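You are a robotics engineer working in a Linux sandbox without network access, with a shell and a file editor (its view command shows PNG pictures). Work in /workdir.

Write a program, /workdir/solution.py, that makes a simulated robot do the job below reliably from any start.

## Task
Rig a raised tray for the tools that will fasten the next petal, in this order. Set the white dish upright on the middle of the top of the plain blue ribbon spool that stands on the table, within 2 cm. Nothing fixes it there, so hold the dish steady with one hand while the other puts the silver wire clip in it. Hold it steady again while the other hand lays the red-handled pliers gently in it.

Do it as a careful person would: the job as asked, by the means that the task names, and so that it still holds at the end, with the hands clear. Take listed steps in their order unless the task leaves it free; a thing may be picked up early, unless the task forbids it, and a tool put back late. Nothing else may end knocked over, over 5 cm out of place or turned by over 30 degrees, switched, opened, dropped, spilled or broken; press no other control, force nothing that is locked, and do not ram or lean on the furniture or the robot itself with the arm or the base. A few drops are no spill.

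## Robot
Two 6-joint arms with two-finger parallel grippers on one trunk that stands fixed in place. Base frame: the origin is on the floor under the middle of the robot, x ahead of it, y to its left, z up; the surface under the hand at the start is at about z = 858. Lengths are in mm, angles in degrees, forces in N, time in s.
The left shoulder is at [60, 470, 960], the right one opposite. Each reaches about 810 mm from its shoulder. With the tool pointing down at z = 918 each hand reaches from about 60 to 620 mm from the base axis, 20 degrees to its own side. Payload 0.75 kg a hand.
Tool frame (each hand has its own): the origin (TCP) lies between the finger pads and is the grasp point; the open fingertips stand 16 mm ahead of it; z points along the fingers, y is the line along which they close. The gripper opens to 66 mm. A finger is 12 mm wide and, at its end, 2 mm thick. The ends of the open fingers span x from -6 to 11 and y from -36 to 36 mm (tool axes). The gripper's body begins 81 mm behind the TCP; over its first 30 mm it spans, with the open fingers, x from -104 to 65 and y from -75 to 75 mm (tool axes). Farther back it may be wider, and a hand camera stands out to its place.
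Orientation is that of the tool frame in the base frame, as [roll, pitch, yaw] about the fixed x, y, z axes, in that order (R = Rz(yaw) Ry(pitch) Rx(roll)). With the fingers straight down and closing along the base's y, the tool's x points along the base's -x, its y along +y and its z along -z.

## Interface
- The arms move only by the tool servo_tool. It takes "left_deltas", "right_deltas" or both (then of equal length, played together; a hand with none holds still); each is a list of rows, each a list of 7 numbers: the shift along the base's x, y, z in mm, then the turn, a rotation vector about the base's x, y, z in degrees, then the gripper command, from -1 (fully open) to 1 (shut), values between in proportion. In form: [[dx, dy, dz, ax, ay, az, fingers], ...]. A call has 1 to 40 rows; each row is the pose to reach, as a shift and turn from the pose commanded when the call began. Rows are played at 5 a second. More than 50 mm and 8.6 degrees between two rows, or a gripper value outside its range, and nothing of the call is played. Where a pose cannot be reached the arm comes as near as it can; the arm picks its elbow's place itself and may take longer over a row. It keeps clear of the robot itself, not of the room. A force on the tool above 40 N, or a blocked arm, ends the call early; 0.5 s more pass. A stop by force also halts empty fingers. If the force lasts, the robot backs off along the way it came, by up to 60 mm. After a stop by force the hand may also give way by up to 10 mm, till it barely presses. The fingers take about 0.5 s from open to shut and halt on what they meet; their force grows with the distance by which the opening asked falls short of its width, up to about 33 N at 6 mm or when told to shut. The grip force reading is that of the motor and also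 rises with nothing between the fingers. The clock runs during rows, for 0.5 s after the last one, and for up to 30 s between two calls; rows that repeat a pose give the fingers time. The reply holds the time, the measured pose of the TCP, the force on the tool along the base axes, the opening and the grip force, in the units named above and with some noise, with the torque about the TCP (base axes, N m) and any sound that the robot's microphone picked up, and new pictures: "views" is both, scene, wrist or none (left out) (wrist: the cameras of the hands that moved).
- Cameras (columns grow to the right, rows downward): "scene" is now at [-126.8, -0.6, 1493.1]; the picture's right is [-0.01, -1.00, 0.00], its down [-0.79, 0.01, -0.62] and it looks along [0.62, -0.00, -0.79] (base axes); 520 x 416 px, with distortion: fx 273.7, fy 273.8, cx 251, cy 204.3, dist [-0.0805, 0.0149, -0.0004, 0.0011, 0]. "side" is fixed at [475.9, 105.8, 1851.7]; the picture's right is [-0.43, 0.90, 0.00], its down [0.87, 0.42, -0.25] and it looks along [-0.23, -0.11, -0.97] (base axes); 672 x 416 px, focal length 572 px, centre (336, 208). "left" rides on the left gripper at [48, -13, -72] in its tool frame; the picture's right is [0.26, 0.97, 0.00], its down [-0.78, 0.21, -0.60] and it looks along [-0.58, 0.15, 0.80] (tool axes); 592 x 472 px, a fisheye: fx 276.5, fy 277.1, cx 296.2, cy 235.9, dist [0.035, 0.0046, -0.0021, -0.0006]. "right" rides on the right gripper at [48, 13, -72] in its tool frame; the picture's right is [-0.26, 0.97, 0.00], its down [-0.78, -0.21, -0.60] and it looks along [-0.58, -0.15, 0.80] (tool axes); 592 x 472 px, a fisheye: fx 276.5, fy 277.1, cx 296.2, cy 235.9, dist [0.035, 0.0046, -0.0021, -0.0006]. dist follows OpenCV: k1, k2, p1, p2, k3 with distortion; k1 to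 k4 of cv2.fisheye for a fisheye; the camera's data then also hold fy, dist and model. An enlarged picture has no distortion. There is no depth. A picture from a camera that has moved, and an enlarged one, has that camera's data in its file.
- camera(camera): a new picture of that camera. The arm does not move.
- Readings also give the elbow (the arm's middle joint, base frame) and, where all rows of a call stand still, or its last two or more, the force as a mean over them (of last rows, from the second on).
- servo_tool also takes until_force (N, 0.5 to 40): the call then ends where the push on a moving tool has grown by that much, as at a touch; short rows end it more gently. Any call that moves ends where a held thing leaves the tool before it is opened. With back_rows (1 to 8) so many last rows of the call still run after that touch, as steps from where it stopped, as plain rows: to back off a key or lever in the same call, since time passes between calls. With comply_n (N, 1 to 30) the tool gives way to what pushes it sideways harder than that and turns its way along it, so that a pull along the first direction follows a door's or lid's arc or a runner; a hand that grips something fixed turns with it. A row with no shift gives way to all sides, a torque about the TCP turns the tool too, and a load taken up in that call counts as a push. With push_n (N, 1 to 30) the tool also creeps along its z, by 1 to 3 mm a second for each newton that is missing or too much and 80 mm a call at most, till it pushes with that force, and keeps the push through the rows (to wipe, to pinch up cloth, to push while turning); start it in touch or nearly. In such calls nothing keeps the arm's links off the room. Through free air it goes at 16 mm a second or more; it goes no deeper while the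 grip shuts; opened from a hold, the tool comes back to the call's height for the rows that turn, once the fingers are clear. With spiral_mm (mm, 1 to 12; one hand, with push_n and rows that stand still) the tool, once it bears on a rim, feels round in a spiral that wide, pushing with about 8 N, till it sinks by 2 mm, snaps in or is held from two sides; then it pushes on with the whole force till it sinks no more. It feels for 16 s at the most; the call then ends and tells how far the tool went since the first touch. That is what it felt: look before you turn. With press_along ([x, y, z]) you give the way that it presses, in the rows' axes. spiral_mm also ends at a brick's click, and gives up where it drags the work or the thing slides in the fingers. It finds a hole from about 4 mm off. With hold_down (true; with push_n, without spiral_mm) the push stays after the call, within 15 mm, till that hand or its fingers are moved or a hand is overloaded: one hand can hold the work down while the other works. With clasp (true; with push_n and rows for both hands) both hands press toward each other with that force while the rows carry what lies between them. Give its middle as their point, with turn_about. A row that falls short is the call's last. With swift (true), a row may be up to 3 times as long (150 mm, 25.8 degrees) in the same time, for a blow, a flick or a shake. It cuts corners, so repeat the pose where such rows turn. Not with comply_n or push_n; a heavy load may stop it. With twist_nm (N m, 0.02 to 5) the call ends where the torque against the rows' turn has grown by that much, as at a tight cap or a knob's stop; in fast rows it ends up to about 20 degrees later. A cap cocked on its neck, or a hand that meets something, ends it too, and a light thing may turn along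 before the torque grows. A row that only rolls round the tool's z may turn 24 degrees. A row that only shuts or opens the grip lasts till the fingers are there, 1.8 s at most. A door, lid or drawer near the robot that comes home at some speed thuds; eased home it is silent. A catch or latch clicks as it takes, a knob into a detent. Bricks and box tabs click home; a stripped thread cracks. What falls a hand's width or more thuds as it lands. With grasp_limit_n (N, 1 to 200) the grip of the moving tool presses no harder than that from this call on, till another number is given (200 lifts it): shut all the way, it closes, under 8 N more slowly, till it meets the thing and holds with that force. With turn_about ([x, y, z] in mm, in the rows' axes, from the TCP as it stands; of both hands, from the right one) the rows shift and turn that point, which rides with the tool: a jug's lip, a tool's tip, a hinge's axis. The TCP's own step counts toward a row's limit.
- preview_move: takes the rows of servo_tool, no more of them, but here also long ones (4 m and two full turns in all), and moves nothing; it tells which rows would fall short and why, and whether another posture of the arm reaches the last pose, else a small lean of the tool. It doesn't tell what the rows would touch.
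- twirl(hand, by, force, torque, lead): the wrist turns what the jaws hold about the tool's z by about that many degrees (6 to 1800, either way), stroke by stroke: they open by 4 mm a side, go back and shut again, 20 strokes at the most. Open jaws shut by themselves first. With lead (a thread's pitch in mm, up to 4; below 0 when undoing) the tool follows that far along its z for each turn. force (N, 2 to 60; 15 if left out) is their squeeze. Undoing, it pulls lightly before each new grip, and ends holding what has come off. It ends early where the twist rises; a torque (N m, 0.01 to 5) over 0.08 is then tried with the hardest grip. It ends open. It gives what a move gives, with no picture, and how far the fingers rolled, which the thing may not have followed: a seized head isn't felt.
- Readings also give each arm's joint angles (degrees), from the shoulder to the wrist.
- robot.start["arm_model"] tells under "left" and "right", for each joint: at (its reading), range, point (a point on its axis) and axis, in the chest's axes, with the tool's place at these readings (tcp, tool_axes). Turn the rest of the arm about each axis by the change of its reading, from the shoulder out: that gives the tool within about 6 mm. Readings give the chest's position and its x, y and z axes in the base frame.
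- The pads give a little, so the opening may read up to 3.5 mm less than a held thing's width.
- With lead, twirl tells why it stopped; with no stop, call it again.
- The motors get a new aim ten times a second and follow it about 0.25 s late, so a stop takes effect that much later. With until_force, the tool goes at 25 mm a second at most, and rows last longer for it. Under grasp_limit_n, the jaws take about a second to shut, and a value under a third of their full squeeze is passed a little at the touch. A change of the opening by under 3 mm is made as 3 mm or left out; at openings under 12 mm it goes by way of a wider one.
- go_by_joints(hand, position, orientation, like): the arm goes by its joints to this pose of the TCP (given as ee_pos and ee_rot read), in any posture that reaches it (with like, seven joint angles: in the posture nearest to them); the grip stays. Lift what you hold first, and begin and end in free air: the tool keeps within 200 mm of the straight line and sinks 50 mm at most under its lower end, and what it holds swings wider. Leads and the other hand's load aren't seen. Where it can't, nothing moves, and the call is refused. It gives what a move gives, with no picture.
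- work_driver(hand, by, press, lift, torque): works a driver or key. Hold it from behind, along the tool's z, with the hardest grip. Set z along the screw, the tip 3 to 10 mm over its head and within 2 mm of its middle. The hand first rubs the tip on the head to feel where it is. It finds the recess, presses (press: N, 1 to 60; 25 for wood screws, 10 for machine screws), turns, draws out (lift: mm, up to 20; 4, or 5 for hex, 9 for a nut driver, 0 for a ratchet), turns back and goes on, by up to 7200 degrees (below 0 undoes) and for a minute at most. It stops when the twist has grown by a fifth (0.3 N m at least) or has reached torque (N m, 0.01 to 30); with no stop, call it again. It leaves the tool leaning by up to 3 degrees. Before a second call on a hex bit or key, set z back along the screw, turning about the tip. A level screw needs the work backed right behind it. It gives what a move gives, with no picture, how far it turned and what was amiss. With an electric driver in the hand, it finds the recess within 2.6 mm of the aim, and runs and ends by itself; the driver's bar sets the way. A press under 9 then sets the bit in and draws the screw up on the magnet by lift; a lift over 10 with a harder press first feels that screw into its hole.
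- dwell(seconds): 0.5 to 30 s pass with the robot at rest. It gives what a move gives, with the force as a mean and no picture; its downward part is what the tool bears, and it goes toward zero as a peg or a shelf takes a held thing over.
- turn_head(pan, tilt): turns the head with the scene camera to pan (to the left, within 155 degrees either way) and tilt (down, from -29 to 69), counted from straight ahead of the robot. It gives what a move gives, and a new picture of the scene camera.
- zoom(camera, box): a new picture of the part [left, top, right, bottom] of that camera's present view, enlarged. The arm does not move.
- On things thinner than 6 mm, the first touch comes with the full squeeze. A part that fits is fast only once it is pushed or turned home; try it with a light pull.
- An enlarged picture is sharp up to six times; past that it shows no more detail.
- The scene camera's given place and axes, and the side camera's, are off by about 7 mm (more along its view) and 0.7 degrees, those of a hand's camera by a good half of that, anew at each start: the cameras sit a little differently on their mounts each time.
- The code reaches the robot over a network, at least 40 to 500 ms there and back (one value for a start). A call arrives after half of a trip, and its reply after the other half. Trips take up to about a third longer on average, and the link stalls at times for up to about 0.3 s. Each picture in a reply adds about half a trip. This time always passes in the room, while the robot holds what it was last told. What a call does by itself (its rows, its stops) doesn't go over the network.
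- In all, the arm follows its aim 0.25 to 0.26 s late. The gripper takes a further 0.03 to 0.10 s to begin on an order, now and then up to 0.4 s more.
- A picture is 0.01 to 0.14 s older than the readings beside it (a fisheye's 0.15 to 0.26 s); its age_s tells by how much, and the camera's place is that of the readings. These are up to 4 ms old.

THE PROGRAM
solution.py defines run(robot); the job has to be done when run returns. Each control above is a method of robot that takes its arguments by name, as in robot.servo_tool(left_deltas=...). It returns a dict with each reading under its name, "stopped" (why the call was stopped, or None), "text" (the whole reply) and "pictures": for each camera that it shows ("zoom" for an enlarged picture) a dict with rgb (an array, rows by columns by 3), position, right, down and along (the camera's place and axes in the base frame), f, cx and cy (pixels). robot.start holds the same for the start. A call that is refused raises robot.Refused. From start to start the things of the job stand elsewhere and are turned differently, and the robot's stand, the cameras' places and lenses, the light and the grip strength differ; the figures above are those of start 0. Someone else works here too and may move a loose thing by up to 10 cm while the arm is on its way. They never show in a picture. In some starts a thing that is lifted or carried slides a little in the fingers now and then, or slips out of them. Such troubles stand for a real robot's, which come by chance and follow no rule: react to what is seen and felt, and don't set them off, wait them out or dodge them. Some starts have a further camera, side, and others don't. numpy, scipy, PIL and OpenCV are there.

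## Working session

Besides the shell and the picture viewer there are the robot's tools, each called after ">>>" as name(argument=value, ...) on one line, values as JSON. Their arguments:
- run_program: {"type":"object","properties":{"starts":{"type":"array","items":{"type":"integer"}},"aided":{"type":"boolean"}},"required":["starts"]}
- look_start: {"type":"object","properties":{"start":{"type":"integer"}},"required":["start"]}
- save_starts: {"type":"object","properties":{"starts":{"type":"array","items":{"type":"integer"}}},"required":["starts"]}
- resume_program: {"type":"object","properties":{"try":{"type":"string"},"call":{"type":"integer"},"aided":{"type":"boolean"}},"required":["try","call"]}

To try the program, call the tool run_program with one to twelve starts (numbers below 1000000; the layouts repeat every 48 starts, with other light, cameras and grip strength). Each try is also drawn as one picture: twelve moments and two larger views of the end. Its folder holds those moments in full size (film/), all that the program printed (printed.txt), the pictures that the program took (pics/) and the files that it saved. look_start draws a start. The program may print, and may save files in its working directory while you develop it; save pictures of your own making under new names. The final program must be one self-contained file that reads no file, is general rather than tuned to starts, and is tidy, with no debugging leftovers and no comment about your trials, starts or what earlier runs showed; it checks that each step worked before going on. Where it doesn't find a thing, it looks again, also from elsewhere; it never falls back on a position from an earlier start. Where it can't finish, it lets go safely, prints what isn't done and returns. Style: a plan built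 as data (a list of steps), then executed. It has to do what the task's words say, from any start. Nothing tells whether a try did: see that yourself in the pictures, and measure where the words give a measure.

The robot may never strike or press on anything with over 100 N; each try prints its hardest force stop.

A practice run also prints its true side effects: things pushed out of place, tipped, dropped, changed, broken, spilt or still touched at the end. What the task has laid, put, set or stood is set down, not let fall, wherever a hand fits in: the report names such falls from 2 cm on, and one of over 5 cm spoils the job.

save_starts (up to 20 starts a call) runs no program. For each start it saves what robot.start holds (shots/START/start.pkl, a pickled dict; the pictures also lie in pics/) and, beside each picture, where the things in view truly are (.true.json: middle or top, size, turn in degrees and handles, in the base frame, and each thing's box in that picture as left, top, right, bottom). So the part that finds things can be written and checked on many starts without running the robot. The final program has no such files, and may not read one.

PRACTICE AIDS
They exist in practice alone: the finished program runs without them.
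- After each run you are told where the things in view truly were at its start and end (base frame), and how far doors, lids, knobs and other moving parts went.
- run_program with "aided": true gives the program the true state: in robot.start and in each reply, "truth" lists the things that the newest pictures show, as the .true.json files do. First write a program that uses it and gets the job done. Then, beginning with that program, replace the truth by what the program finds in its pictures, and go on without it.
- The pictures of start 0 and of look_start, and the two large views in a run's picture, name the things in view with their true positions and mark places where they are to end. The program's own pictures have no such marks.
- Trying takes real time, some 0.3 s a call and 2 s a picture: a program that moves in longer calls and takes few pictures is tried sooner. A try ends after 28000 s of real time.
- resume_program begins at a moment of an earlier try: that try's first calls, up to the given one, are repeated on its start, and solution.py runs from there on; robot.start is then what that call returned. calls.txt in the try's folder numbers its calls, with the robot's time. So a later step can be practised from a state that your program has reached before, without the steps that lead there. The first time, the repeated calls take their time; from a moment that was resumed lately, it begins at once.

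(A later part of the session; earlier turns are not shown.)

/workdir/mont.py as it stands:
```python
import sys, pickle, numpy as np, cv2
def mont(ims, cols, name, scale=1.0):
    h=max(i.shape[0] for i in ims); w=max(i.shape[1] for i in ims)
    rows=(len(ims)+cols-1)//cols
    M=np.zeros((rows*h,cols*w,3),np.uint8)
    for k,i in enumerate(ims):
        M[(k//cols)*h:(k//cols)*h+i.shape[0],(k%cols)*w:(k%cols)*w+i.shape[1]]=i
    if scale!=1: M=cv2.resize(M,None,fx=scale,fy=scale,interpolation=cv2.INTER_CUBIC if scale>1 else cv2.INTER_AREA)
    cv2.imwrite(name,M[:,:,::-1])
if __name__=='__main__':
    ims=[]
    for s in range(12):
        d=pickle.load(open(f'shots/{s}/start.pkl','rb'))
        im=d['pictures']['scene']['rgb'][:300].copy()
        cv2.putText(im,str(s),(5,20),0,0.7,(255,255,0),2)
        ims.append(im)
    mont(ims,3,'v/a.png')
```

View /workdir/v/a.png

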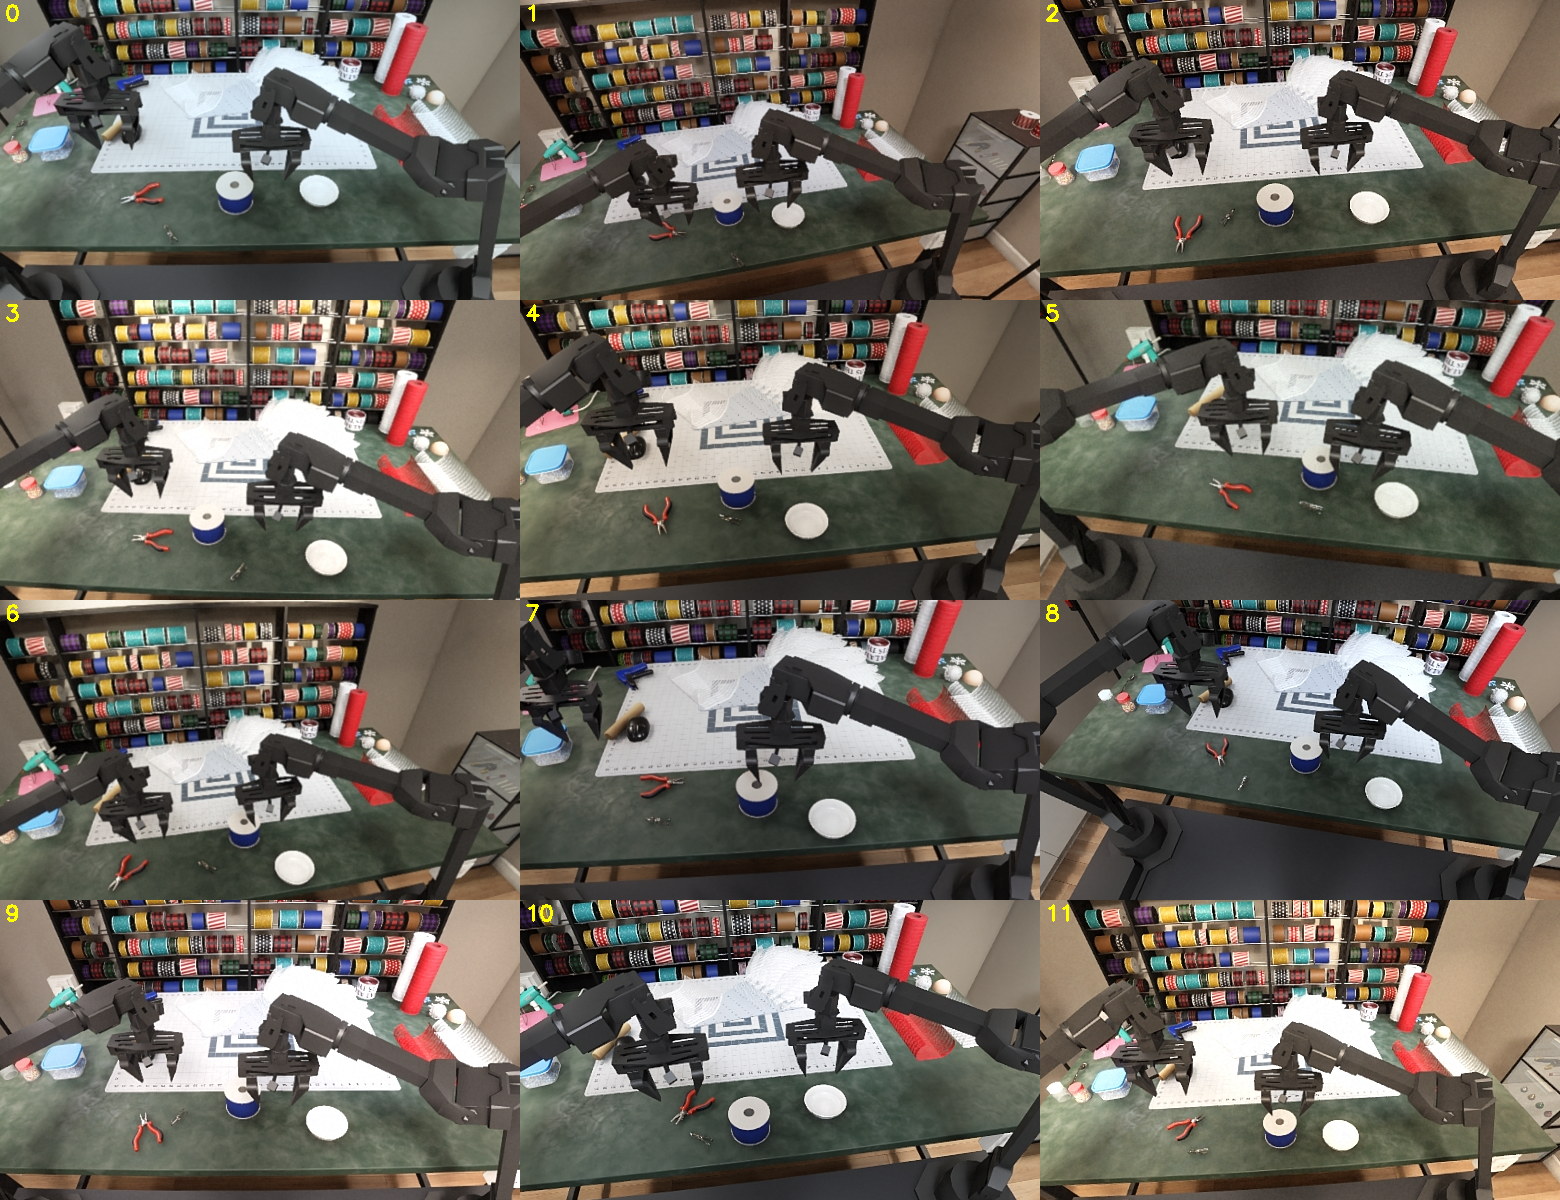

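```bash
cd /workdir; cat > solution.py <<'E'
import numpy as np, json, time
def run(robot):
    T={t['name']:t for t in robot.start['truth']} if isinstance(robot.start['truth'],list) else robot.start['truth']
    print(type(robot.start['truth']), str(robot.start['truth'])[:1500])
    print([m for m in dir(robot) if not m.startswith('_')])
    r=robot.zoom(camera='scene',box=[290,160,350,220])
    print(r['text']); print({k:(v if k!='rgb' else v.shape) for k,v in r['pictures']['zoom'].items()})
    r=robot.zoom(camera='scene',box=[110,165,175,220])
    r=robot.zoom(camera='scene',box=[140,210,200,260])
    r=robot.zoom(camera='scene',box=[200,160,270,220])
    r=robot.zoom(camera='left',box=[240,110,370,210])
    print(r['text']); print({k:(v if k!='rgb' else v.shape) for k,v in r['pictures']['zoom'].items()})
    r=robot.zoom(camera='left',box=[200,0,290,80])
    r=robot.zoom(camera='side',box=[160,180,250,260])
    r=robot.zoom(camera='scene',box=[100,120,400,270])
    print(r['text']); print({k:(v if k!='rgb' else v.shape) for k,v in r['pictures']['zoom'].items()})
    r=robot.servo_tool(left_deltas=[[0,0,0,0,0,0,1]]*5,right_deltas=[[0,0,0,0,0,0,1]]*5,views='both')
    print(r['text']); print(r.keys())
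    r=robot.preview_move(left_deltas=[[0,0,-100,0,0,0,1],[600,0,-100,0,0,0,1]])
    print(r)
E
```

```text
(no output)
```

>>> run_program(starts=[0], aided=true)

```text
start 0: the program ran to its end; ended at 9 s after 10 calls; force stops 0; side effects: none; picture: runs/004_start0/film.png
truly, at the start (base frame, mm): sprinkle dish middle [377.0, -199.0, 875.0], turned -129.0 degrees; spare plain ribbon spool middle [367.0, 39.0, 892.0], turned -179.0 degrees; wire clip middle [250.0, 215.0, 863.0], turned 33.0 degrees; needle nose pliers middle [367.0, 313.0, 864.0], turned 98.0 degrees; wire clip jaw middle [258.0, 210.0, 863.0], turned to -0.0 degrees (shut 0.0, open 30.0); pliers handle middle [408.0, 309.0, 864.0], turned to -0.0 degrees (shut 0.0, open 17.0); left mouse button middle [647.0, 405.0, 884.0], slid to -0.0 (shut 0.0, open 1.0); right mouse button middle [644.0, 433.0, 884.0], slid to -0.0 (shut 0.0, open 1.0)
truly, at the end (base frame, mm): sprinkle dish middle [377.0, -199.0, 875.0], turned -129.0 degrees; spare plain ribbon spool middle [367.0, 39.0, 892.0], turned -179.0 degrees; wire clip middle [250.0, 215.0, 863.0], turned 33.0 degrees; needle nose pliers middle [367.0, 313.0, 864.0], turned 98.0 degrees; wire clip jaw middle [258.0, 210.0, 863.0], turned to -0.0 degrees (shut 0.0, open 30.0); pliers handle middle [408.0, 309.0, 864.0], turned to -0.0 degrees (shut 0.0, open 17.0); left mouse button middle [647.0, 405.0, 884.0], slid to -0.0 (shut 0.0, open 1.0); scroll wheel middle [641.0, 418.0, 881.0], turned to 0.0 degrees (shut 0.0, open 360.0); right mouse button middle [644.0, 433.0, 884.0], slid to -0.0 (shut 0.0, open 1.0)
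truly, parts that move: wire clip jaw turns from 0 (shut) to 30 (open) degrees: -0 at the start, -0 to -0 on the way, -0 at the end; pliers handle turns from 0 (shut) to 17 (open) degrees: -0 at the start, -0 to -0 on the way, -0 at the end; left mouse button slides from 0 (shut) to 1 (open) mm: -0 at the start, -0 to -0 on the way, -0 at the end; right mouse button slides from 0 (shut) to 1 (open) mm: -0 at the start, -0 to -0 on the way, -0 at the end; scroll wheel turns from 0 (shut) to 360 (open) degrees: 0 at the start, 0 to 0 on the way, 0 at the end
ght joints allow a turn about the tool's z of: [110.0, -230.0]
chest position: [-0.0, 0.1, 960.0]
chest axes: [[1.0, 0.0, 0.0], [0.0, 1.0, 0.0], [0.0, 0.0, 1.0]]
head pan, tilt: [-0.4, 52.0]
dict_keys(['stopped', 'text', 'time_s', 'left_ee_pos', 'left_ee_rot', 'left_ft_force', 'left_mean force', 'left_ft_torque', 'left_grip_width', 'left_gripper_force', 'left_joint angles', 'left_elbow', 'right_ee_pos', 'right_ee_rot', 'right_ft_force', 'right_mean force', 'right_ft_torque', 'right_grip_width', 'right_gripper_force', 'right_joint angles', 'right_elbow', "left joints allow a turn about the tool's z of", "right joints allow a turn about the tool's z of", 'chest position', 'chest axes', 'head pan, tilt', 'truth', 'pictures'])
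{'stopped': None, 'text': 'left hand would fall short: row 2 (row 2: the arm is stretched; short by 345.0 mm and 0.0 degrees; no clear posture reaches the last pose from here)', 'left hand would fall short': 'row 2 (row 2: the arm is stretched; short by 345.0 mm and 0.0 degrees; no clear posture reaches the last pose from here)', 'truth': [{'name': 'sprinkle dish', 'centre': [377.0, -199.0, 875.0], 'size': [110.0, 107.0, 33.0], 'yaw': -129.0, 'tilt': 0, 'foot_top_z': [858.0, 891.0]}, {'name': 'spare plain ribbon spool', 'centre': [367.0, 39.0, 892.0], 'size': [100.0, 100.0, 68.0], 'yaw': -179.0, 'tilt': 0, 'foot_top_z': [858.0, 926.0]}, {'name': 'wire clip', 'centre': [250.0, 215.0, 863.0], 'size': [62.0, 8.0, 11.0], 'yaw': 33.0, 'tilt': 0, 'foot_top_z': [858.0, 869.0]}, {'name': 'needle nose pliers', 'centre': [367.0, 313.0, 864.0], 'size': [129.0, 39.0, 13.0], 'yaw': 98.0, 'tilt': 0, 'foot_top_z': [858.0, 871.0]}, {'name': 'wire clip jaw', 'centre': [258.0, 210.0, 863.0], 'moves': 'turns', 'axis': [0.0, 0.0, -1.0], 'pivot': [252.0, 211.0, 863.0], 'now': -0.0, 'shut_open': [0.0, 30.0]}, {'name': 'pliers handle', 'centre': [408.0, 309.0, 864.0], 'moves': 'turns', 'axis': [0.0, 0.0, -1.0], 'pivot': [375.0, 339.0, 864.0], 'now': -0.0, 'shut_open': [0.0, 17.0]}, {'name': 'left mouse button', 'centre': [647.0, 405.0, 884.0], 'moves': 'slides', 'axis': [0.0, 0.0, -1.0], 'now': -0.0, 'shut_open': [0.0, 1.0]}, {'name': 'scroll wheel', 'centre': [641.0, 418.0, 881.0], 'moves': 'turns', 'axis': [0.1, -0.99, 0.0], 'pivot': [641.0, 418.0, 881.0], 'now': 0.0, 'shut_open': [0.0, 360.0]}, {'name': 'right mouse button', 'centre': [644.0, 433.0, 884.0], 'moves': 'slides', 'axis': [0.0, 0.0, -1.0], 'now': -0.0, 'shut_open': [0.0, 1.0]}], 'pictures': {}}
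```

```bash
cd /workdir; ls runs/004_start0 runs/004_start0/*/; grep -v "^left_\|^right_\|^chest" runs/004_start0/printed.txt | cut -c1-600 | head -40; cat runs/004_start0/calls.txt | cut -c1-200; python3 - <<'E'
import cv2,glob
from mont import mont
ims=[cv2.imread(f)[:,:,::-1] for f in sorted(glob.glob('runs/004_start0/pics/*zoom*.png'))]
print([i.shape for i in ims])
mont(ims,3,'v/a.png',0.75)
E
```

```text
runs/004_start0:
calls.txt
film
film.png
pics
printed.txt
solution.py

runs/004_start0/film/:
00_0s.png
01_0s.png
02_0s.png
03_7s.png
04_7s.png
05_7s.png
06_7s.png
07_7s.png
08_7s.png
09_9s.png
10_9s.png
11_9s.png

runs/004_start0/pics/:
000_left.json
000_left.png
000_right.json
000_right.png
000_scene.json
000_scene.png
000_side.json
000_side.png
001_zoom.json
001_zoom.png
002_zoom.json
002_zoom.png
003_zoom.json
003_zoom.png
004_zoom.json
004_zoom.png
005_zoom.json
005_zoom.png
006_zoom.json
006_zoom.png
007_zoom.json
007_zoom.png
008_zoom.json
008_zoom.png
009_left.json
009_left.png
009_right.json
009_right.png
009_scene.json
009_scene.png
<class 'list'> [{'name': 'sprinkle dish', 'centre': [377.0, -199.0, 875.0], 'size': [110.0, 107.0, 33.0], 'yaw': -129.0, 'tilt': 0, 'foot_top_z': [858.0, 891.0]}, {'name': 'spare plain ribbon spool', 'centre': [367.0, 39.0, 892.0], 'size': [100.0, 100.0, 68.0], 'yaw': -179.0, 'tilt': 0, 'foot_top_z': [858.0, 926.0]}, {'name': 'wire clip', 'centre': [250.0, 215.0, 863.0], 'size': [62.0, 8.0, 11.0], 'yaw': 33.0, 'tilt': 0, 'foot_top_z': [858.0, 869.0]}, {'name': 'needle nose pliers', 'centre': [367.0, 313.0, 864.0], 'size': [129.0, 39.0, 13.0], 'yaw': 98.0, 'tilt': 0, 'foot_top_z': [858.0, 871.0
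['Refused', 'start']
6.88 times; it has an f, cx and cy of its own
{'position': array([-1.2680e+02, -6.0000e-01,  1.4931e+03]), 'right': array([-0.007, -1.   ,  0.   ]), 'down': array([-0.7876,  0.0055, -0.6162]), 'along': array([ 0.6162, -0.0043, -0.7876]), 'f': 1882.1, 'cx': -218.7, 'cy': 308.0, 'age_s': 0.039, 'rgb': (417, 520, 3)}
4.19 times; it has an f, cx and cy of its own
{'position': array([ 268.1,  261.4, 1196.4]), 'right': array([-0.2555,  0.9668,  0.0051]), 'down': array([0.7811, 0.2033, 0.5904]), 'along': array([ 0.5697,  0.1549, -0.8071]), 'f': 1157.7, 'cx': 254.3, 'cy': 637.2, 'age_s': 0.158, 'rgb': (592, 592, 3)}
1.68 times; it has an f, cx and cy of its own
{'position': array([-1.2680e+02, -6.0000e-01,  1.4931e+03]), 'right': array([-0.007, -1.   ,  0.   ]), 'down': array([-0.7876,  0.0055, -0.6162]), 'along': array([ 0.6162, -0.0043, -0.7876]), 'f': 459.8, 'cx': 262.3, 'cy': 224.8, 'age_s': 0.037, 'rgb': (417, 520, 3)}
time_s: 7.4
left joints allow a turn about the tool's z of: [210.0, -130.0]
right joints allow a turn about the tool's z of: [110.0, -230.0]
head pan, tilt: [-0.4, 52.0]
dict_keys(['stopped', 'text', 'time_s', 'left_ee_pos', 'left_ee_rot', 'left_ft_force', 'left_mean force', 'left_ft_torque', 'left_grip_width', 'left_gripper_force', 'left_joint angles', 'left_elbow', 'right_ee_pos', 'right_ee_rot', 'right_ft_force', 'right_mean force', 'right_ft_torque', 'right_grip_width', 'right_gripper_force', 'right_joint angles', 'right_elbow', "left joints allow a turn about the tool's z of", "right joints allow a turn about the tool's z of", 'chest position', 'chest axes', 'head pan, tilt', 'truth', 'pictures'])
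{'stopped': None, 'text': 'left hand would fall short: row 2 (row 2: the arm is stretched; short by 345.0 mm and 0.0 degrees; no clear posture reaches the last pose from here)', 'left hand would fall short': 'row 2 (row 2: the arm is stretched; short by 345.0 mm and 0.0 degrees; no clear posture reaches the last pose from here)', 'truth': [{'name': 'sprinkle dish', 'centre': [377.0, -199.0, 875.0], 'size': [110.0, 107.0, 33.0], 'yaw': -129.0, 'tilt': 0, 'foot_top_z': [858.0, 891.0]}, {'name': 'spare plain ribbon spool', 'centre': [367.0, 39.0, 892.0], 'size': [100.0, 100.0, 68.0], 'yaw': -179.
1 0.3 s zoom
2 0.9 s zoom
3 1.6 s zoom
4 2.2 s zoom
5 2.8 s zoom
6 3.5 s zoom
7 4.2 s zoom
8 4.9 s zoom
9 7.4 s servo_tool
10 8.5 s preview_move
[(417, 520, 3), (417, 520, 3), (417, 520, 3), (417, 520, 3), (592, 592, 3), (592, 592, 3), (416, 672, 3), (417, 520, 3)]
```

View /workdir/v/a.png

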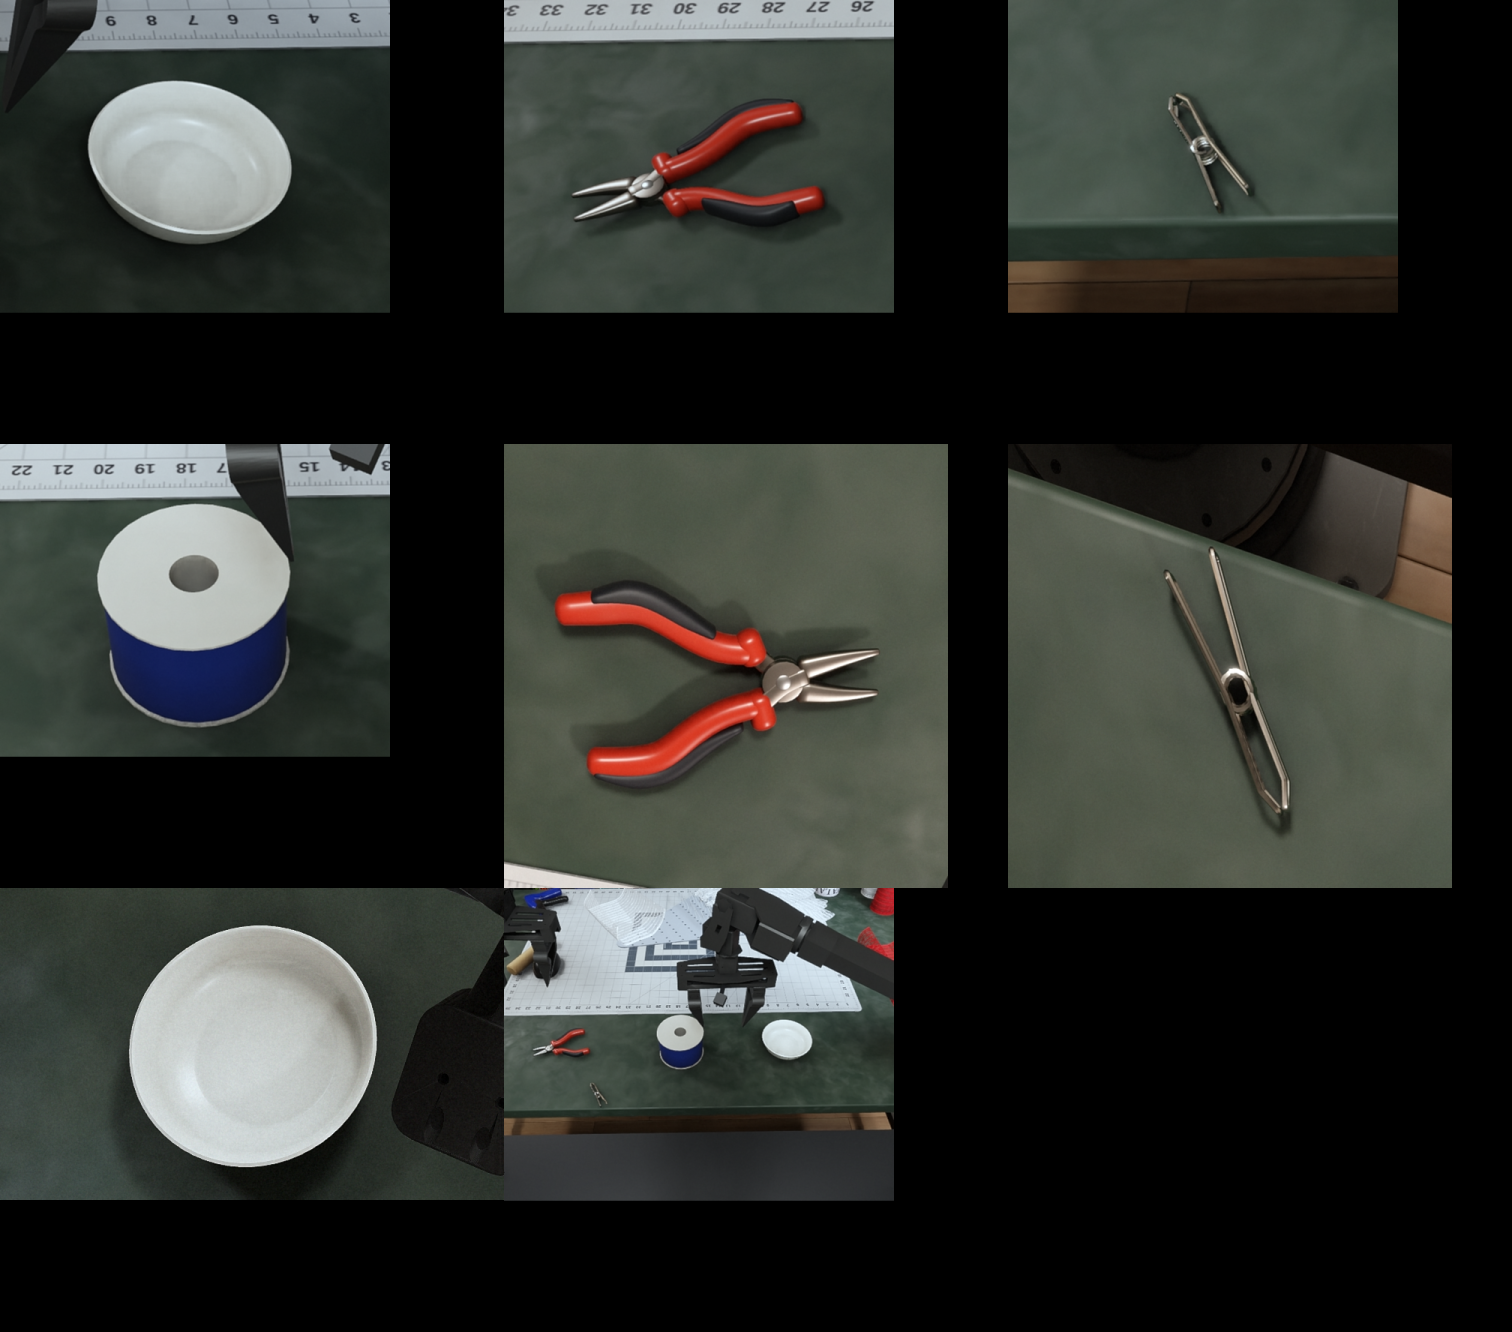

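```bash
cd /workdir; cat > base.py <<'E'
import numpy as np, cv2, pickle
from scipy.spatial.transform import Rotation as Rot
TABLE=858.0
def rotv(v): return Rot.from_rotvec(np.radians(v)).as_matrix()
def vrot(R): return np.degrees(Rot.from_matrix(R).as_rotvec())
def rpy(a): return Rot.from_euler('xyz',a,degrees=True).as_matrix()
DOWN=np.diag([-1.,1.,-1.])
class Cam:
    def __init__(s,p):
        s.rgb=p.get('rgb'); s.pos=np.array(p['position'],float)
        R=np.array([p['right'],p['down'],p['along']],float).T
        u,_,vt=np.linalg.svd(R); s.R=u@vt
        s.fx=p['f']; s.fy=p.get('fy',p['f']); s.cx=p['cx']; s.cy=p['cy']
        s.dist=np.array(p.get('dist',[0]*5),float); s.model=p.get('model','pin')
    def project(s,P,pos=None,R=None):
        pos=s.pos if pos is None else pos; R=s.R if R is None else R
        q=(np.asarray(P,float)-pos)@R
        x,y,z=q[...,0],q[...,1],q[...,2]; k=s.dist
        if s.model=='fisheye':
            r=np.hypot(x,y)+1e-9; t=np.arctan2(r,z); t=np.minimum(t,1.7); t2=t*t
            g=t*(1+t2*(k[0]+t2*(k[1]+t2*(k[2]+t2*k[3]))))/r
            a,b=x*g,y*g
        else:
            z=np.maximum(z,1e-3); a,b=x/z,y/z
            if s.model=='radial':
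                r2=np.minimum(a*a+b*b,4); g=1+r2*(k[0]+r2*(k[1]+r2*k[4]))
                a,b=a*g+2*k[2]*a*b+k[3]*(r2+2*a*a), b*g+k[2]*(r2+2*b*b)+2*k[3]*a*b
        return np.stack([s.fx*a+s.cx,s.fy*b+s.cy],-1)
    def rays(s,px):
        px=np.asarray(px,float).reshape(-1,1,2); K=np.array([[s.fx,0,s.cx],[0,s.fy,s.cy],[0,0,1]])
        n=(cv2.fisheye.undistortPoints(px,K,s.dist[:4]) if s.model=='fisheye' else cv2.undistortPoints(px,K,s.dist)).reshape(-1,2)
        d=np.c_[n,np.ones(len(n))]@s.R.T
        return d/np.linalg.norm(d,axis=1,keepdims=True)
    def onplane(s,px,z):
        d=s.rays(px); return s.pos+d*((z-s.pos[2])/d[:,2])[:,None]
    def ortho(s,x0,x1,y0,y1,z,res):
        X,Y=np.meshgrid(np.arange(x1,x0,-res),np.arange(y1,y0,-res),indexing='ij')
        uv=s.project(np.stack([X,Y,np.full_like(X,z,dtype=float)],-1)).astype(np.float32)
        return cv2.remap(s.rgb,uv[...,0],uv[...,1],cv2.INTER_LINEAR)
def pose(r,h): return np.array(r[h+'_ee_pos'],float), rpy(r[h+'_ee_rot'])
def rows(dp,dR,g,step=30,astep=6,hold=2):
    v=vrot(dR); n=max(1,int(np.ceil(max(np.linalg.norm(dp)/step,np.linalg.norm(v)/astep))))
    return [[*(dp*k/n),*(v*k/n),g] for k in list(range(1,n+1))+[n]*hold]
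E
cat base.py > solution.py; cat >> solution.py <<'E'
def run(robot):
    log=[]
    S={'r':robot.start}
    def rec(tag,r):
        log.append((tag,r)); 
        if 'left_ee_pos' in r: S['r']=r
        return r
    rec('start',robot.start)
    def go(h,p,R,g=-1,views=None):
        p0,R0=pose(S['r'],h)
        rw=rows(np.array(p)-p0,R@R0.T,g)
        kw={h+'_deltas':[[float(v) for v in x] for x in rw]}
        if views: kw['views']=views
        r=rec(('go',h,np.array(p),R),robot.servo_tool(**kw))
        p1,R1=pose(r,h)
        print(h,np.round(p),'err',np.round(p1-p,1),np.round(vrot(R1@R.T),1),'F',r[h+'_ft_force'],r['stopped'],r[h+'_joint angles'])
        return r
    Z=lambda a: rotv([0,0,a])
    go('left',[250,430,1100],DOWN); go('right',[250,-430,1100],DOWN)
    rec('head',robot.turn_head(pan=0,tilt=50))
    c=Cam(log[-1][1]['pictures']['scene'])
    for x in (360,620):
        for y in (-280,0,280):
            u=c.project([x,y,858]); rec('tile',robot.zoom(camera='scene',box=[int(u[0]-65),int(u[1]-52),int(u[0]+65),int(u[1]+52)]))
    for h,sg in (('left',1),('right',-1)):
        P=[([400,200*sg,1050],0,[0,0]),([400,200*sg,990],0,[0,0]),([400,200*sg,1050],0,[0,0]),([400,0,1050],0,[0,0]),([400,200*sg,1050],0,[0,0]),([300,300*sg,1050],0,[0,0]),([480,300*sg,1020],0,[0,0]),([400,200*sg,1050],0,[0,0]),
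           ([450,150*sg,1050],45,[0,0]),([450,150*sg,1050],90,[0,0]),([450,150*sg,1050],0,[0,0]),([450,150*sg,1050],-45,[0,0]),([450,150*sg,1050],-90,[0,0]),([450,150*sg,1050],0,[0,0]),
           ([450,150*sg,1050],0,[-25*sg,0]),([450,50*sg,1020],0,[-30*sg,0]),([450,150*sg,1050],0,[0,-25]),([450,150*sg,1050],0,[0,20]),([450,150*sg,1050],0,[0,0])]
        for p,a,l in P:
            go(h,p,rotv([l[0],l[1],0])@Z(a)@DOWN)
            rec(('pic',h),robot.camera(camera=h))
        go(h,[250,430*sg,1100],DOWN)
    pickle.dump(log,open('log.pkl','wb'))
E
```

```text
(no output)
```

>>> run_program(starts=[0,2,5], aided=true)

```text
start 0: the program ran to its end; ended at 146 s after 87 calls; force stops 0; side effects: none; picture: runs/005_start0/film.png
truly, at the start (base frame, mm): sprinkle dish middle [377.0, -199.0, 875.0], turned -129.0 degrees; spare plain ribbon spool middle [367.0, 39.0, 892.0], turned -179.0 degrees; wire clip middle [250.0, 215.0, 863.0], turned 33.0 degrees; needle nose pliers middle [367.0, 313.0, 864.0], turned 98.0 degrees; wire clip jaw middle [258.0, 210.0, 863.0], turned to -0.0 degrees (shut 0.0, open 30.0); pliers handle middle [408.0, 309.0, 864.0], turned to -0.0 degrees (shut 0.0, open 17.0); left mouse button middle [647.0, 405.0, 884.0], slid to -0.0 (shut 0.0, open 1.0); right mouse button middle [644.0, 433.0, 884.0], slid to -0.0 (shut 0.0, open 1.0)
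truly, at the end (base frame, mm): sprinkle dish middle [377.0, -199.0, 875.0], turned -129.0 degrees; spare plain ribbon spool middle [367.0, 39.0, 892.0], turned -179.0 degrees; wire clip middle [250.0, 215.0, 863.0], turned 33.0 degrees; needle nose pliers middle [367.0, 313.0, 864.0], turned 98.0 degrees; pliers handle middle [408.0, 309.0, 864.0], turned to -0.0 degrees (shut 0.0, open 17.0); wire clip jaw middle [258.0, 210.0, 863.0], turned to -0.0 degrees (shut 0.0, open 30.0)
truly, parts that move: wire clip jaw turns from 0 (shut) to 30 (open) degrees: -0 at the start, -0 to -0 on the way, -0 at the end; pliers handle turns from 0 (shut) to 17 (open) degrees: -0 at the start, -0 to -0 on the way, -0 at the end; left mouse button slides from 0 (shut) to 1 (open) mm: -0 at the start, -0 to -0 on the way, -0 at the end; right mouse button slides from 0 (shut) to 1 (open) mm: -0 at the start, -0 to -0 on the way, -0 at the end; scroll wheel turns from 0 (shut) to 360 (open) degrees: 0 at the start, 0 to 0 on the way, 0 at the end
14.3, 0.0, 73.7, 0.0, 91.9, 38.2]
right [ 400 -200  990] err [2.2 1.4 5.8] [ 0.2 -0.3  0.1] F [3.2, 2.1, 5.9] None [38.5, 15.6, 0.0, 81.6, 0.0, 82.5, 38.3]
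right [ 400 -200 1050] err [ -0.6  -0.2 -13.1] [-0.8  0.9  0.2] F [-8.4, -6.2, -9.2] None [38.5, 15.6, 0.0, 73.7, 0.0, 92.0, 38.3]
right [ 400    0 1050] err [  1.7 -63.4   1.5] [-0.  -0.2  0. ] F [-8.9, -10.6, -4.0] None [50.0, 47.9, 0.0, 15.5, -0.2, 116.5, 50.0]
right [ 400 -200 1050] err [ 0.9  4.  -8.7] [-0.8  0.8 -0.1] F [16.6, 14.2, 7.6] None [38.8, 16.3, 0.0, 71.8, -0.1, 93.0, 38.9]
right [ 300 -300 1050] err [-0.4 -1.2  8.7] [ 0.4 -0.4 -0.1] F [10.7, 8.6, 7.4] None [35.1, -12.8, 0.0, 104.2, 0.1, 88.2, 35.1]
right [ 480 -300 1020] err [-4.7 -3.   2.6] [ 0.7 -0.4  0.1] F [-18.8, -7.2, -8.2] None [21.7, 17.2, 0.0, 74.1, 0.6, 88.2, 21.5]
right [ 400 -200 1050] err [  5.6   0.8 -13.5] [-1.2  1.4  0. ] F [-3.0, -2.8, -9.3] None [38.1, 17.2, 0.0, 71.4, 0.0, 93.3, 38.1]
right [ 450 -150 1050] err [-3.5 -0.4 12.3] [ 1.9  0.3 -0.4] F [-22.4, -18.0, -14.1] None [38.9, 31.7, 0.0, 43.2, 1.8, 104.1, -5.4]
right [ 450 -150 1050] err [0.6 1.4 1. ] [0.8 0.7 0.1] F [-14.3, -12.6, -7.4] None [39.0, 33.4, 0.0, 42.5, 1.0, 104.2, -50.9]
right [ 450 -150 1050] err [-1. -1. -2.] [-1.5  0.6  0.5] F [-19.8, -16.7, -10.8] None [39.6, 33.9, 0.0, 42.3, -0.7, 105.3, 38.9]
right [ 450 -150 1050] err [ 2.5  1.7 -3.9] [-0.8 -0.2 -0.2] F [13.3, 10.9, 8.0] None [39.7, 33.9, 0.0, 42.6, -0.7, 103.8, 84.6]
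right [ 450 -150 1050] err [-0.3  1.1 -3.4] [-1.5  0.1  0.2] F [-2.6, -3.2, -5.2] None [39.9, 33.9, 0.0, 42.5, -1.1, 104.6, 129.5]
right [ 450 -150 1050] err [-2.5 -1.2  8. ] [ 0.6  2.2 -0.6] F [-14.4, -10.6, -6.7] None [38.7, 34.3, 0.0, 39.6, 2.0, 107.4, 39.9]
right [ 450 -150 1050] err [  2.8   1.5 -13.8] [-0.7  1.1 -0.2] F [19.8, 12.3, 7.1] None [31.2, 21.0, 0.0, 69.1, 21.6, 78.5, 29.4]
right [ 450  -50 1020] err [-1.5 -3.7 11.4] [ 0.4 -1.1 -0.2] F [-13.0, -11.8, -5.1] None [39.3, 29.1, 0.0, 58.9, 23.5, 72.4, 35.9]
right [ 450 -150 1050] err [  3.    4.4 -11.1] [-0.9  1.   1. ] F [16.1, 14.8, 4.2] None [46.3, 18.3, 0.0, 72.6, -18.2, 73.1, 47.9]
right [ 450 -150 1050] err [-3.4 -1.  10.5] [ 0.6 -9.7 -0.8] F [-11.6, -8.5, -5.6] None [36.8, 47.0, 0.0, 16.1, 8.3, 124.5, 41.7]
right [ 450 -150 1050] err [  2.4  -0.5 -15.2] [-1.2  1.5  0. ] F [24.5, 20.1, 10.4] None [39.1, 34.5, 0.0, 43.7, 0.1, 103.7, 39.1]
right [ 250 -430 1100] err [ 0.1  0.5 18.3] [ 1.4 -1.5  0. ] F [8.3, 3.4, 7.6] None [11.0, -31.0, 0.0, 107.5, 1.1, 101.8, 11.1]

start 2: the program ran to its end; ended at 124 s after 87 calls; force stops 0; side effects: none; picture: runs/005_start2/film.png
truly, at the start (base frame, mm): sprinkle dish middle [323.0, -269.0, 875.0], turned 179.0 degrees; spare plain ribbon spool middle [355.0, -7.0, 892.0], turned 54.0 degrees; wire clip middle [352.0, 134.0, 863.0], turned -33.0 degrees; needle nose pliers middle [300.0, 234.0, 864.0], turned 164.0 degrees; wire clip jaw middle [351.0, 125.0, 863.0], turned to -0.0 degrees (shut 0.0, open 30.0); pliers handle middle [320.0, 270.0, 864.0], turned to -0.0 degrees (shut 0.0, open 17.0); left mouse button middle [647.0, 305.0, 884.0], slid to -0.0 (shut 0.0, open 1.0); right mouse button middle [644.0, 333.0,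 884.0], slid to -0.0 (shut 0.0, open 1.0)
truly, at the end (base frame, mm): sprinkle dish middle [323.0, -269.0, 875.0], turned 179.0 degrees; spare plain ribbon spool middle [355.0, -7.0, 892.0], turned 54.0 degrees; wire clip middle [352.0, 134.0, 863.0], turned -33.0 degrees; needle nose pliers middle [300.0, 234.0, 864.0], turned 164.0 degrees; pliers handle middle [320.0, 270.0, 864.0], turned to -0.0 degrees (shut 0.0, open 17.0); wire clip jaw middle [351.0, 125.0, 863.0], turned to -0.0 degrees (shut 0.0, open 30.0); blue tub lid middle [600.0, 575.0, 916.0], turned -82.0 degrees
truly, parts that move: wire clip jaw turns from 0 (shut) to 30 (open) degrees: -0 at the start, -0 to -0 on the way, -0 at the end; pliers handle turns from 0 (shut) to 17 (open) degrees: -0 at the start, -0 to -0 on the way, -0 at the end; left mouse button slides from 0 (shut) to 1 (open) mm: -0 at the start, -0 to -0 on the way, -0 at the end; right mouse button slides from 0 (shut) to 1 (open) mm: -0 at the start, -0 to -0 on the way, -0 at the end; scroll wheel turns from 0 (shut) to 360 (open) degrees: 0 at the start, 0 to 0 on the way, 0 at the end
74.1, -0.1, 91.7, 37.9]
right [ 400 -200  990] err [-0.2 -0.1  3.7] [-0.1 -0.   0.2] F [0.2, -1.7, 4.7] None [38.5, 15.4, 0.0, 82.4, -0.1, 82.3, 38.2]
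right [ 400 -200 1050] err [-0.2  0.1 -5.5] [-0.4  0.3 -0.2] F [-11.1, -10.2, -6.7] None [38.5, 15.2, 0.0, 72.8, -0.1, 92.5, 38.7]
right [ 400    0 1050] err [ -1.3 -59.7  -8.6] [-1.1  0.8  0.1] F [-0.5, -1.1, 0.2] None [50.5, 50.8, 0.0, 12.0, 0.0, 118.6, 50.3]
right [ 400 -200 1050] err [ 2.8  4.1 -5. ] [-0.1  0.5 -0.2] F [16.0, 13.1, 6.0] None [38.6, 16.2, 0.0, 71.3, 0.2, 93.0, 38.7]
right [ 300 -300 1050] err [ 0.1 -1.4  8.9] [ 0.6 -0.4 -0.1] F [10.2, 9.1, 5.8] None [34.9, -12.9, 0.0, 104.2, 0.2, 88.0, 34.9]
right [ 480 -300 1020] err [-5.4 -0.6  1.6] [ 1.  -0.9  0.3] F [-16.2, -6.2, -6.2] None [22.0, 16.8, 0.0, 74.9, 0.6, 87.2, 21.6]
right [ 400 -200 1050] err [ 6.1 -0.8 -7.6] [-1.1  1.1  0. ] F [-5.2, -4.1, -8.4] None [37.9, 16.9, 0.0, 70.7, -0.1, 94.0, 37.9]
right [ 450 -150 1050] err [-2.3 -0.5  8.8] [ 1.6  0.3 -0.4] F [-19.7, -16.3, -10.9] None [38.9, 32.0, 0.0, 43.4, 1.5, 103.9, -5.4]
right [ 450 -150 1050] err [ 0.4 -0.6  0. ] [ 0.3  0.7 -0.1] F [-11.8, -9.7, -4.4] None [39.0, 33.3, 0.0, 42.8, 0.7, 104.3, -50.7]
right [ 450 -150 1050] err [-1.2  0.4 -0.2] [-1.3  0.2  0.4] F [-17.9, -14.8, -9.4] None [39.8, 33.8, 0.0, 42.1, -0.8, 105.1, 39.2]
right [ 450 -150 1050] err [  0.7   2.5 -10.6] [-1.3  0.6  0.1] F [-4.8, -5.1, -6.0] None [39.8, 34.2, 0.0, 43.4, -0.6, 103.6, 84.5]
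right [ 450 -150 1050] err [ 0.9 -0.9 -4. ] [-1.8  0.2 -0. ] F [-4.8, -4.0, -7.4] None [39.7, 34.1, 0.0, 42.4, -1.3, 104.8, 129.4]
right [ 450 -150 1050] err [-0.8 -0.7 14.3] [ 1.3  2.2 -0.4] F [-0.9, -0.5, 2.5] None [38.4, 35.1, 0.0, 37.0, 2.6, 108.8, 39.6]
right [ 450 -150 1050] err [  2.7   1.2 -16.6] [-1.1  1.8  0.1] F [19.3, 12.0, 5.2] None [31.1, 21.5, 0.0, 68.7, 21.7, 79.2, 29.2]
right [ 450  -50 1020] err [-2.9 -3.  14.7] [ 0.6 -1.7 -0.3] F [-15.4, -13.2, -4.3] None [39.6, 28.4, 0.0, 59.5, 23.3, 71.7, 36.0]
right [ 450 -150 1050] err [  2.6   4.4 -12.3] [-0.6  1.   0.7] F [14.0, 13.8, 1.9] None [46.3, 18.3, 0.0, 72.9, -18.1, 72.8, 48.3]
right [ 450 -150 1050] err [ 0.2  3.2 10.2] [  2.2 -10.6  -1.2] F [-19.0, -11.4, -15.1] None [36.7, 46.2, 0.0, 17.5, 8.9, 122.1, 41.7]
right [ 450 -150 1050] err [ -2.6  -5.4 -16.2] [-2.8  3.6 -0. ] F [24.1, 19.1, 9.0] None [39.0, 35.1, 0.0, 43.1, 0.2, 106.4, 39.0]
right [ 250 -430 1100] err [-1.2 -2.5 21.2] [ 1.7 -1.3  0.1] F [9.7, 3.7, 6.5] None [9.8, -31.1, 0.0, 107.0, 1.5, 102.5, 10.0]

start 5: the program ran to its end; ended at 134 s after 87 calls; force stops 0; side effects: none; picture: runs/005_start5/film.png
truly, at the start (base frame, mm): sprinkle dish middle [342.0, -200.0, 875.0], turned -98.0 degrees; spare plain ribbon spool middle [422.0, 2.0, 892.0], turned -21.0 degrees; wire clip middle [304.0, 18.0, 863.0], turned 74.0 degrees; needle nose pliers middle [320.0, 252.0, 864.0], turned 55.0 degrees; pliers handle middle [348.0, 222.0, 864.0], turned to -0.0 degrees (shut 0.0, open 17.0); wire clip jaw middle [313.0, 19.0, 863.0], turned to -0.0 degrees (shut 0.0, open 30.0); left mouse button middle [647.0, 355.0, 884.0], slid to -0.0 (shut 0.0, open 1.0); right mouse button middle [644.0, 383.0, 884.0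], slid to -0.0 (shut 0.0, open 1.0)
truly, at the end (base frame, mm): sprinkle dish middle [342.0, -200.0, 875.0], turned -98.0 degrees; spare plain ribbon spool middle [422.0, 2.0, 892.0], turned -21.0 degrees; wire clip middle [304.0, 18.0, 863.0], turned 74.0 degrees; needle nose pliers middle [320.0, 252.0, 864.0], turned 55.0 degrees; pliers handle middle [348.0, 222.0, 864.0], turned to -0.0 degrees (shut 0.0, open 17.0)
truly, parts that move: pliers handle turns from 0 (shut) to 17 (open) degrees: -0 at the start, -0 to -0 on the way, -0 at the end; wire clip jaw turns from 0 (shut) to 30 (open) degrees: -0 at the start, -0 to -0 on the way, -0 at the end; left mouse button slides from 0 (shut) to 1 (open) mm: -0 at the start, -0 to -0 on the way, -0 at the end; right mouse button slides from 0 (shut) to 1 (open) mm: -0 at the start, -0 to -0 on the way, -0 at the end; scroll wheel turns from 0 (shut) to 360 (open) degrees: 0 at the start, 0 to 0 on the way, 0 at the end
38.5, 14.6, 0.0, 73.4, 0.0, 92.2, 38.2]
right [ 400 -200  990] err [1.  0.8 4.5] [-0.  -0.4 -0.3] F [1.9, -0.3, 6.0] None [38.6, 15.4, 0.0, 82.0, -0.2, 82.3, 38.8]
right [ 400 -200 1050] err [ 0.   0.8 -7.5] [-0.8  0.5  0. ] F [-10.3, -8.1, -8.3] None [38.7, 15.6, 0.0, 72.7, -0.3, 92.7, 38.5]
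right [ 400    0 1050] err [  2.1 -62.8   3.7] [ 0.6 -0.6  0.2] F [-0.1, -1.7, 3.2] None [50.0, 46.8, 0.0, 17.3, 0.0, 115.2, 49.7]
right [ 400 -200 1050] err [  0.2   4.1 -14.7] [-1.5  1.7 -0.1] F [16.3, 13.3, 5.2] None [38.9, 17.0, 0.0, 71.9, 0.0, 93.4, 38.8]
right [ 300 -300 1050] err [-0.1 -0.7  9.2] [ 0.7 -0.5  0. ] F [10.5, 8.6, 3.8] None [35.0, -12.9, 0.0, 104.2, 0.3, 88.0, 34.9]
right [ 480 -300 1020] err [-4.  -1.3  3.2] [ 0.7 -0.6  0.3] F [-16.3, -6.5, -6.6] None [21.9, 17.3, 0.0, 73.8, 0.4, 88.1, 21.6]
right [ 400 -200 1050] err [  4.5   0.4 -12.9] [-1.2  1.2 -0.2] F [-1.9, -2.6, -7.7] None [38.2, 16.8, 0.0, 71.9, -0.2, 93.0, 38.3]
right [ 450 -150 1050] err [-1.8 -2.1 12.8] [ 1.8  0.5 -0.3] F [-19.3, -14.9, -10.6] None [38.6, 32.2, 0.0, 42.3, 1.7, 104.8, -5.7]
right [ 450 -150 1050] err [0.7 0.  1.1] [0.5 0.6 0.1] F [-9.4, -8.0, -3.4] None [39.0, 33.2, 0.0, 42.9, 0.7, 104.1, -50.9]
right [ 450 -150 1050] err [-0.7  1.4 -1.8] [-1.1  0.2  0.5] F [-0.2, -0.8, 2.6] None [39.8, 33.8, 0.0, 42.3, -0.8, 104.8, 39.1]
right [ 450 -150 1050] err [ 0.2  0.8 -4.2] [-1.1  0.2 -0. ] F [7.2, 5.6, 5.9] None [39.7, 33.8, 0.0, 42.8, -0.7, 104.3, 84.5]
right [ 450 -150 1050] err [ 0.6  0.3 -4.5] [-1.2  0.2 -0. ] F [8.6, 6.7, 3.3] None [39.7, 33.8, 0.0, 42.9, -0.8, 104.2, 129.4]
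right [ 450 -150 1050] err [-1.2 -1.8  7.7] [ 0.7  1.9 -0.7] F [-19.1, -13.5, -10.6] None [38.6, 34.1, 0.0, 40.1, 1.9, 106.9, 39.8]
right [ 450 -150 1050] err [  2.7   2.4 -15.9] [-1.2  1.5  0. ] F [19.0, 12.3, 5.0] None [31.3, 21.5, 0.0, 68.6, 21.4, 79.0, 29.5]
right [ 450  -50 1020] err [-3.2 -5.1 15.3] [ 0.8 -1.6 -0.1] F [-14.1, -12.9, -4.6] None [39.3, 28.0, 0.0, 60.0, 23.7, 71.7, 35.5]
right [ 450 -150 1050] err [  3.6   4.9 -13.1] [-0.7  1.1  0.9] F [14.4, 14.8, 3.0] None [46.2, 18.5, 0.0, 72.6, -18.0, 72.8, 48.0]
right [ 450 -150 1050] err [-2.4 -0.3 14.6] [  1.  -10.7  -0.9] F [-5.9, -3.9, -0.9] None [36.9, 47.3, 0.0, 14.3, 8.0, 124.8, 41.8]
right [ 450 -150 1050] err [  0.4  -1.5 -23.4] [-2.   2.9 -0. ] F [2.5, 2.7, -4.6] None [39.1, 35.1, 0.0, 44.3, 0.3, 104.1, 39.2]
right [ 250 -430 1100] err [ 2.7  1.7 24.8] [ 1.7 -2.1  0. ] F [8.8, 3.0, 6.1] None [10.9, -30.6, 0.0, 106.0, 1.4, 102.3, 11.1]
```

```bash
cd /workdir; ls runs/005_start0; cat > an1.py <<'E'
from base import *
import sys
from scipy.optimize import least_squares
log=pickle.load(open(f'runs/005_start{sys.argv[1]}/log.pkl','rb'))
tiles=[Cam(r['pictures']['zoom']) for t,r in log if t=='tile']
x0,x1,y0,y1,res=200,800,-480,480,0.8
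O=None
for c in tiles:
    o=c.ortho(x0,x1,y0,y1,858,res)
    m=cv2.erode((o.sum(2)>0).astype(np.uint8),np.ones((5,5)))>0
    if O is None: O=np.zeros_like(o)
    O[m]=o[m]
cv2.imwrite('v/o.png',O[:,:,::-1])
sift=cv2.SIFT_create(contrastThreshold=0.01)
g=lambda im: cv2.createCLAHE(3,(8,8)).apply(cv2.cvtColor(im,cv2.COLOR_RGB2GRAY))
k0,d0=sift.detectAndCompute(g(O),None)
W=lambda k: np.array([[x1-p.pt[1]*res,y1-p.pt[0]*res,858] for p in k])
P0=W(k0)
out=[]
last=None
for t,r in log:
    if t[0]=='go': last=r
    if t[0]!='pic': continue
    h=t[1]; c=Cam(r['pictures'][h])
    pos0,R0=c.pos.copy(),c.R.copy()
    for it in range(2):
        o=c.ortho(x0,x1,y0,y1,858,res)
        k1,d1=sift.detectAndCompute(g(o),None); P1=W(k1)
        D=np.linalg.norm(P1[:,None,:2]-P0[None,:,:2],axis=2)<(70 if it==0 else 6)
        ms=cv2.BFMatcher().knnMatch(d1,d0,2,mask=D.astype(np.uint8))
        ms=[m[0] for m in ms if len(m)==2 and m[0].distance<0.8*m[1].distance]
        A=P1[[m.queryIdx for m in ms]]; B=P0[[m.trainIdx for m in ms]]
        H,inl=cv2.findHomography(A[:,:2],B[:,:2],cv2.RANSAC,1.5); inl=inl.ravel()>0
        uv=c.project(A[inl]); Bi=B[inl]
        f=lambda x:(c.project(Bi,pos0+x[:3],rotv(x[3:])@R0)-uv).ravel()
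        s=least_squares(f,np.zeros(6),loss='soft_l1',f_scale=0.5)
        c.pos,c.R=pos0+s.x[:3],rotv(s.x[3:])@R0
    p,R=pose(last,h)
    dR=rotv(s.x[3:]); tcp=c.pos+dR@(p-pos0)
    print(h[0],np.round(p).astype(int),np.round(last[h+'_joint angles']).astype(int)[[0,1,3,4,5,6]],'n',inl.sum(),'dTCP',np.round(tcp-p,1),'rot',np.round(s.x[3:],1),'rms %.2f'%np.sqrt(np.mean(s.fun**2)))
    out.append((h,last[h+'_joint angles'],p,R,tcp,dR@R,inl.sum()))
pickle.dump((out,log[0][1]['arm_model']),open(f'cal{sys.argv[1]}.pkl','wb'))
E
python3 an1.py 0
```

```text
calls.txt
film
film.png
log.pkl
pics
printed.txt
solution.pybash:  1950 Killed                     python3 an1.py 0
```

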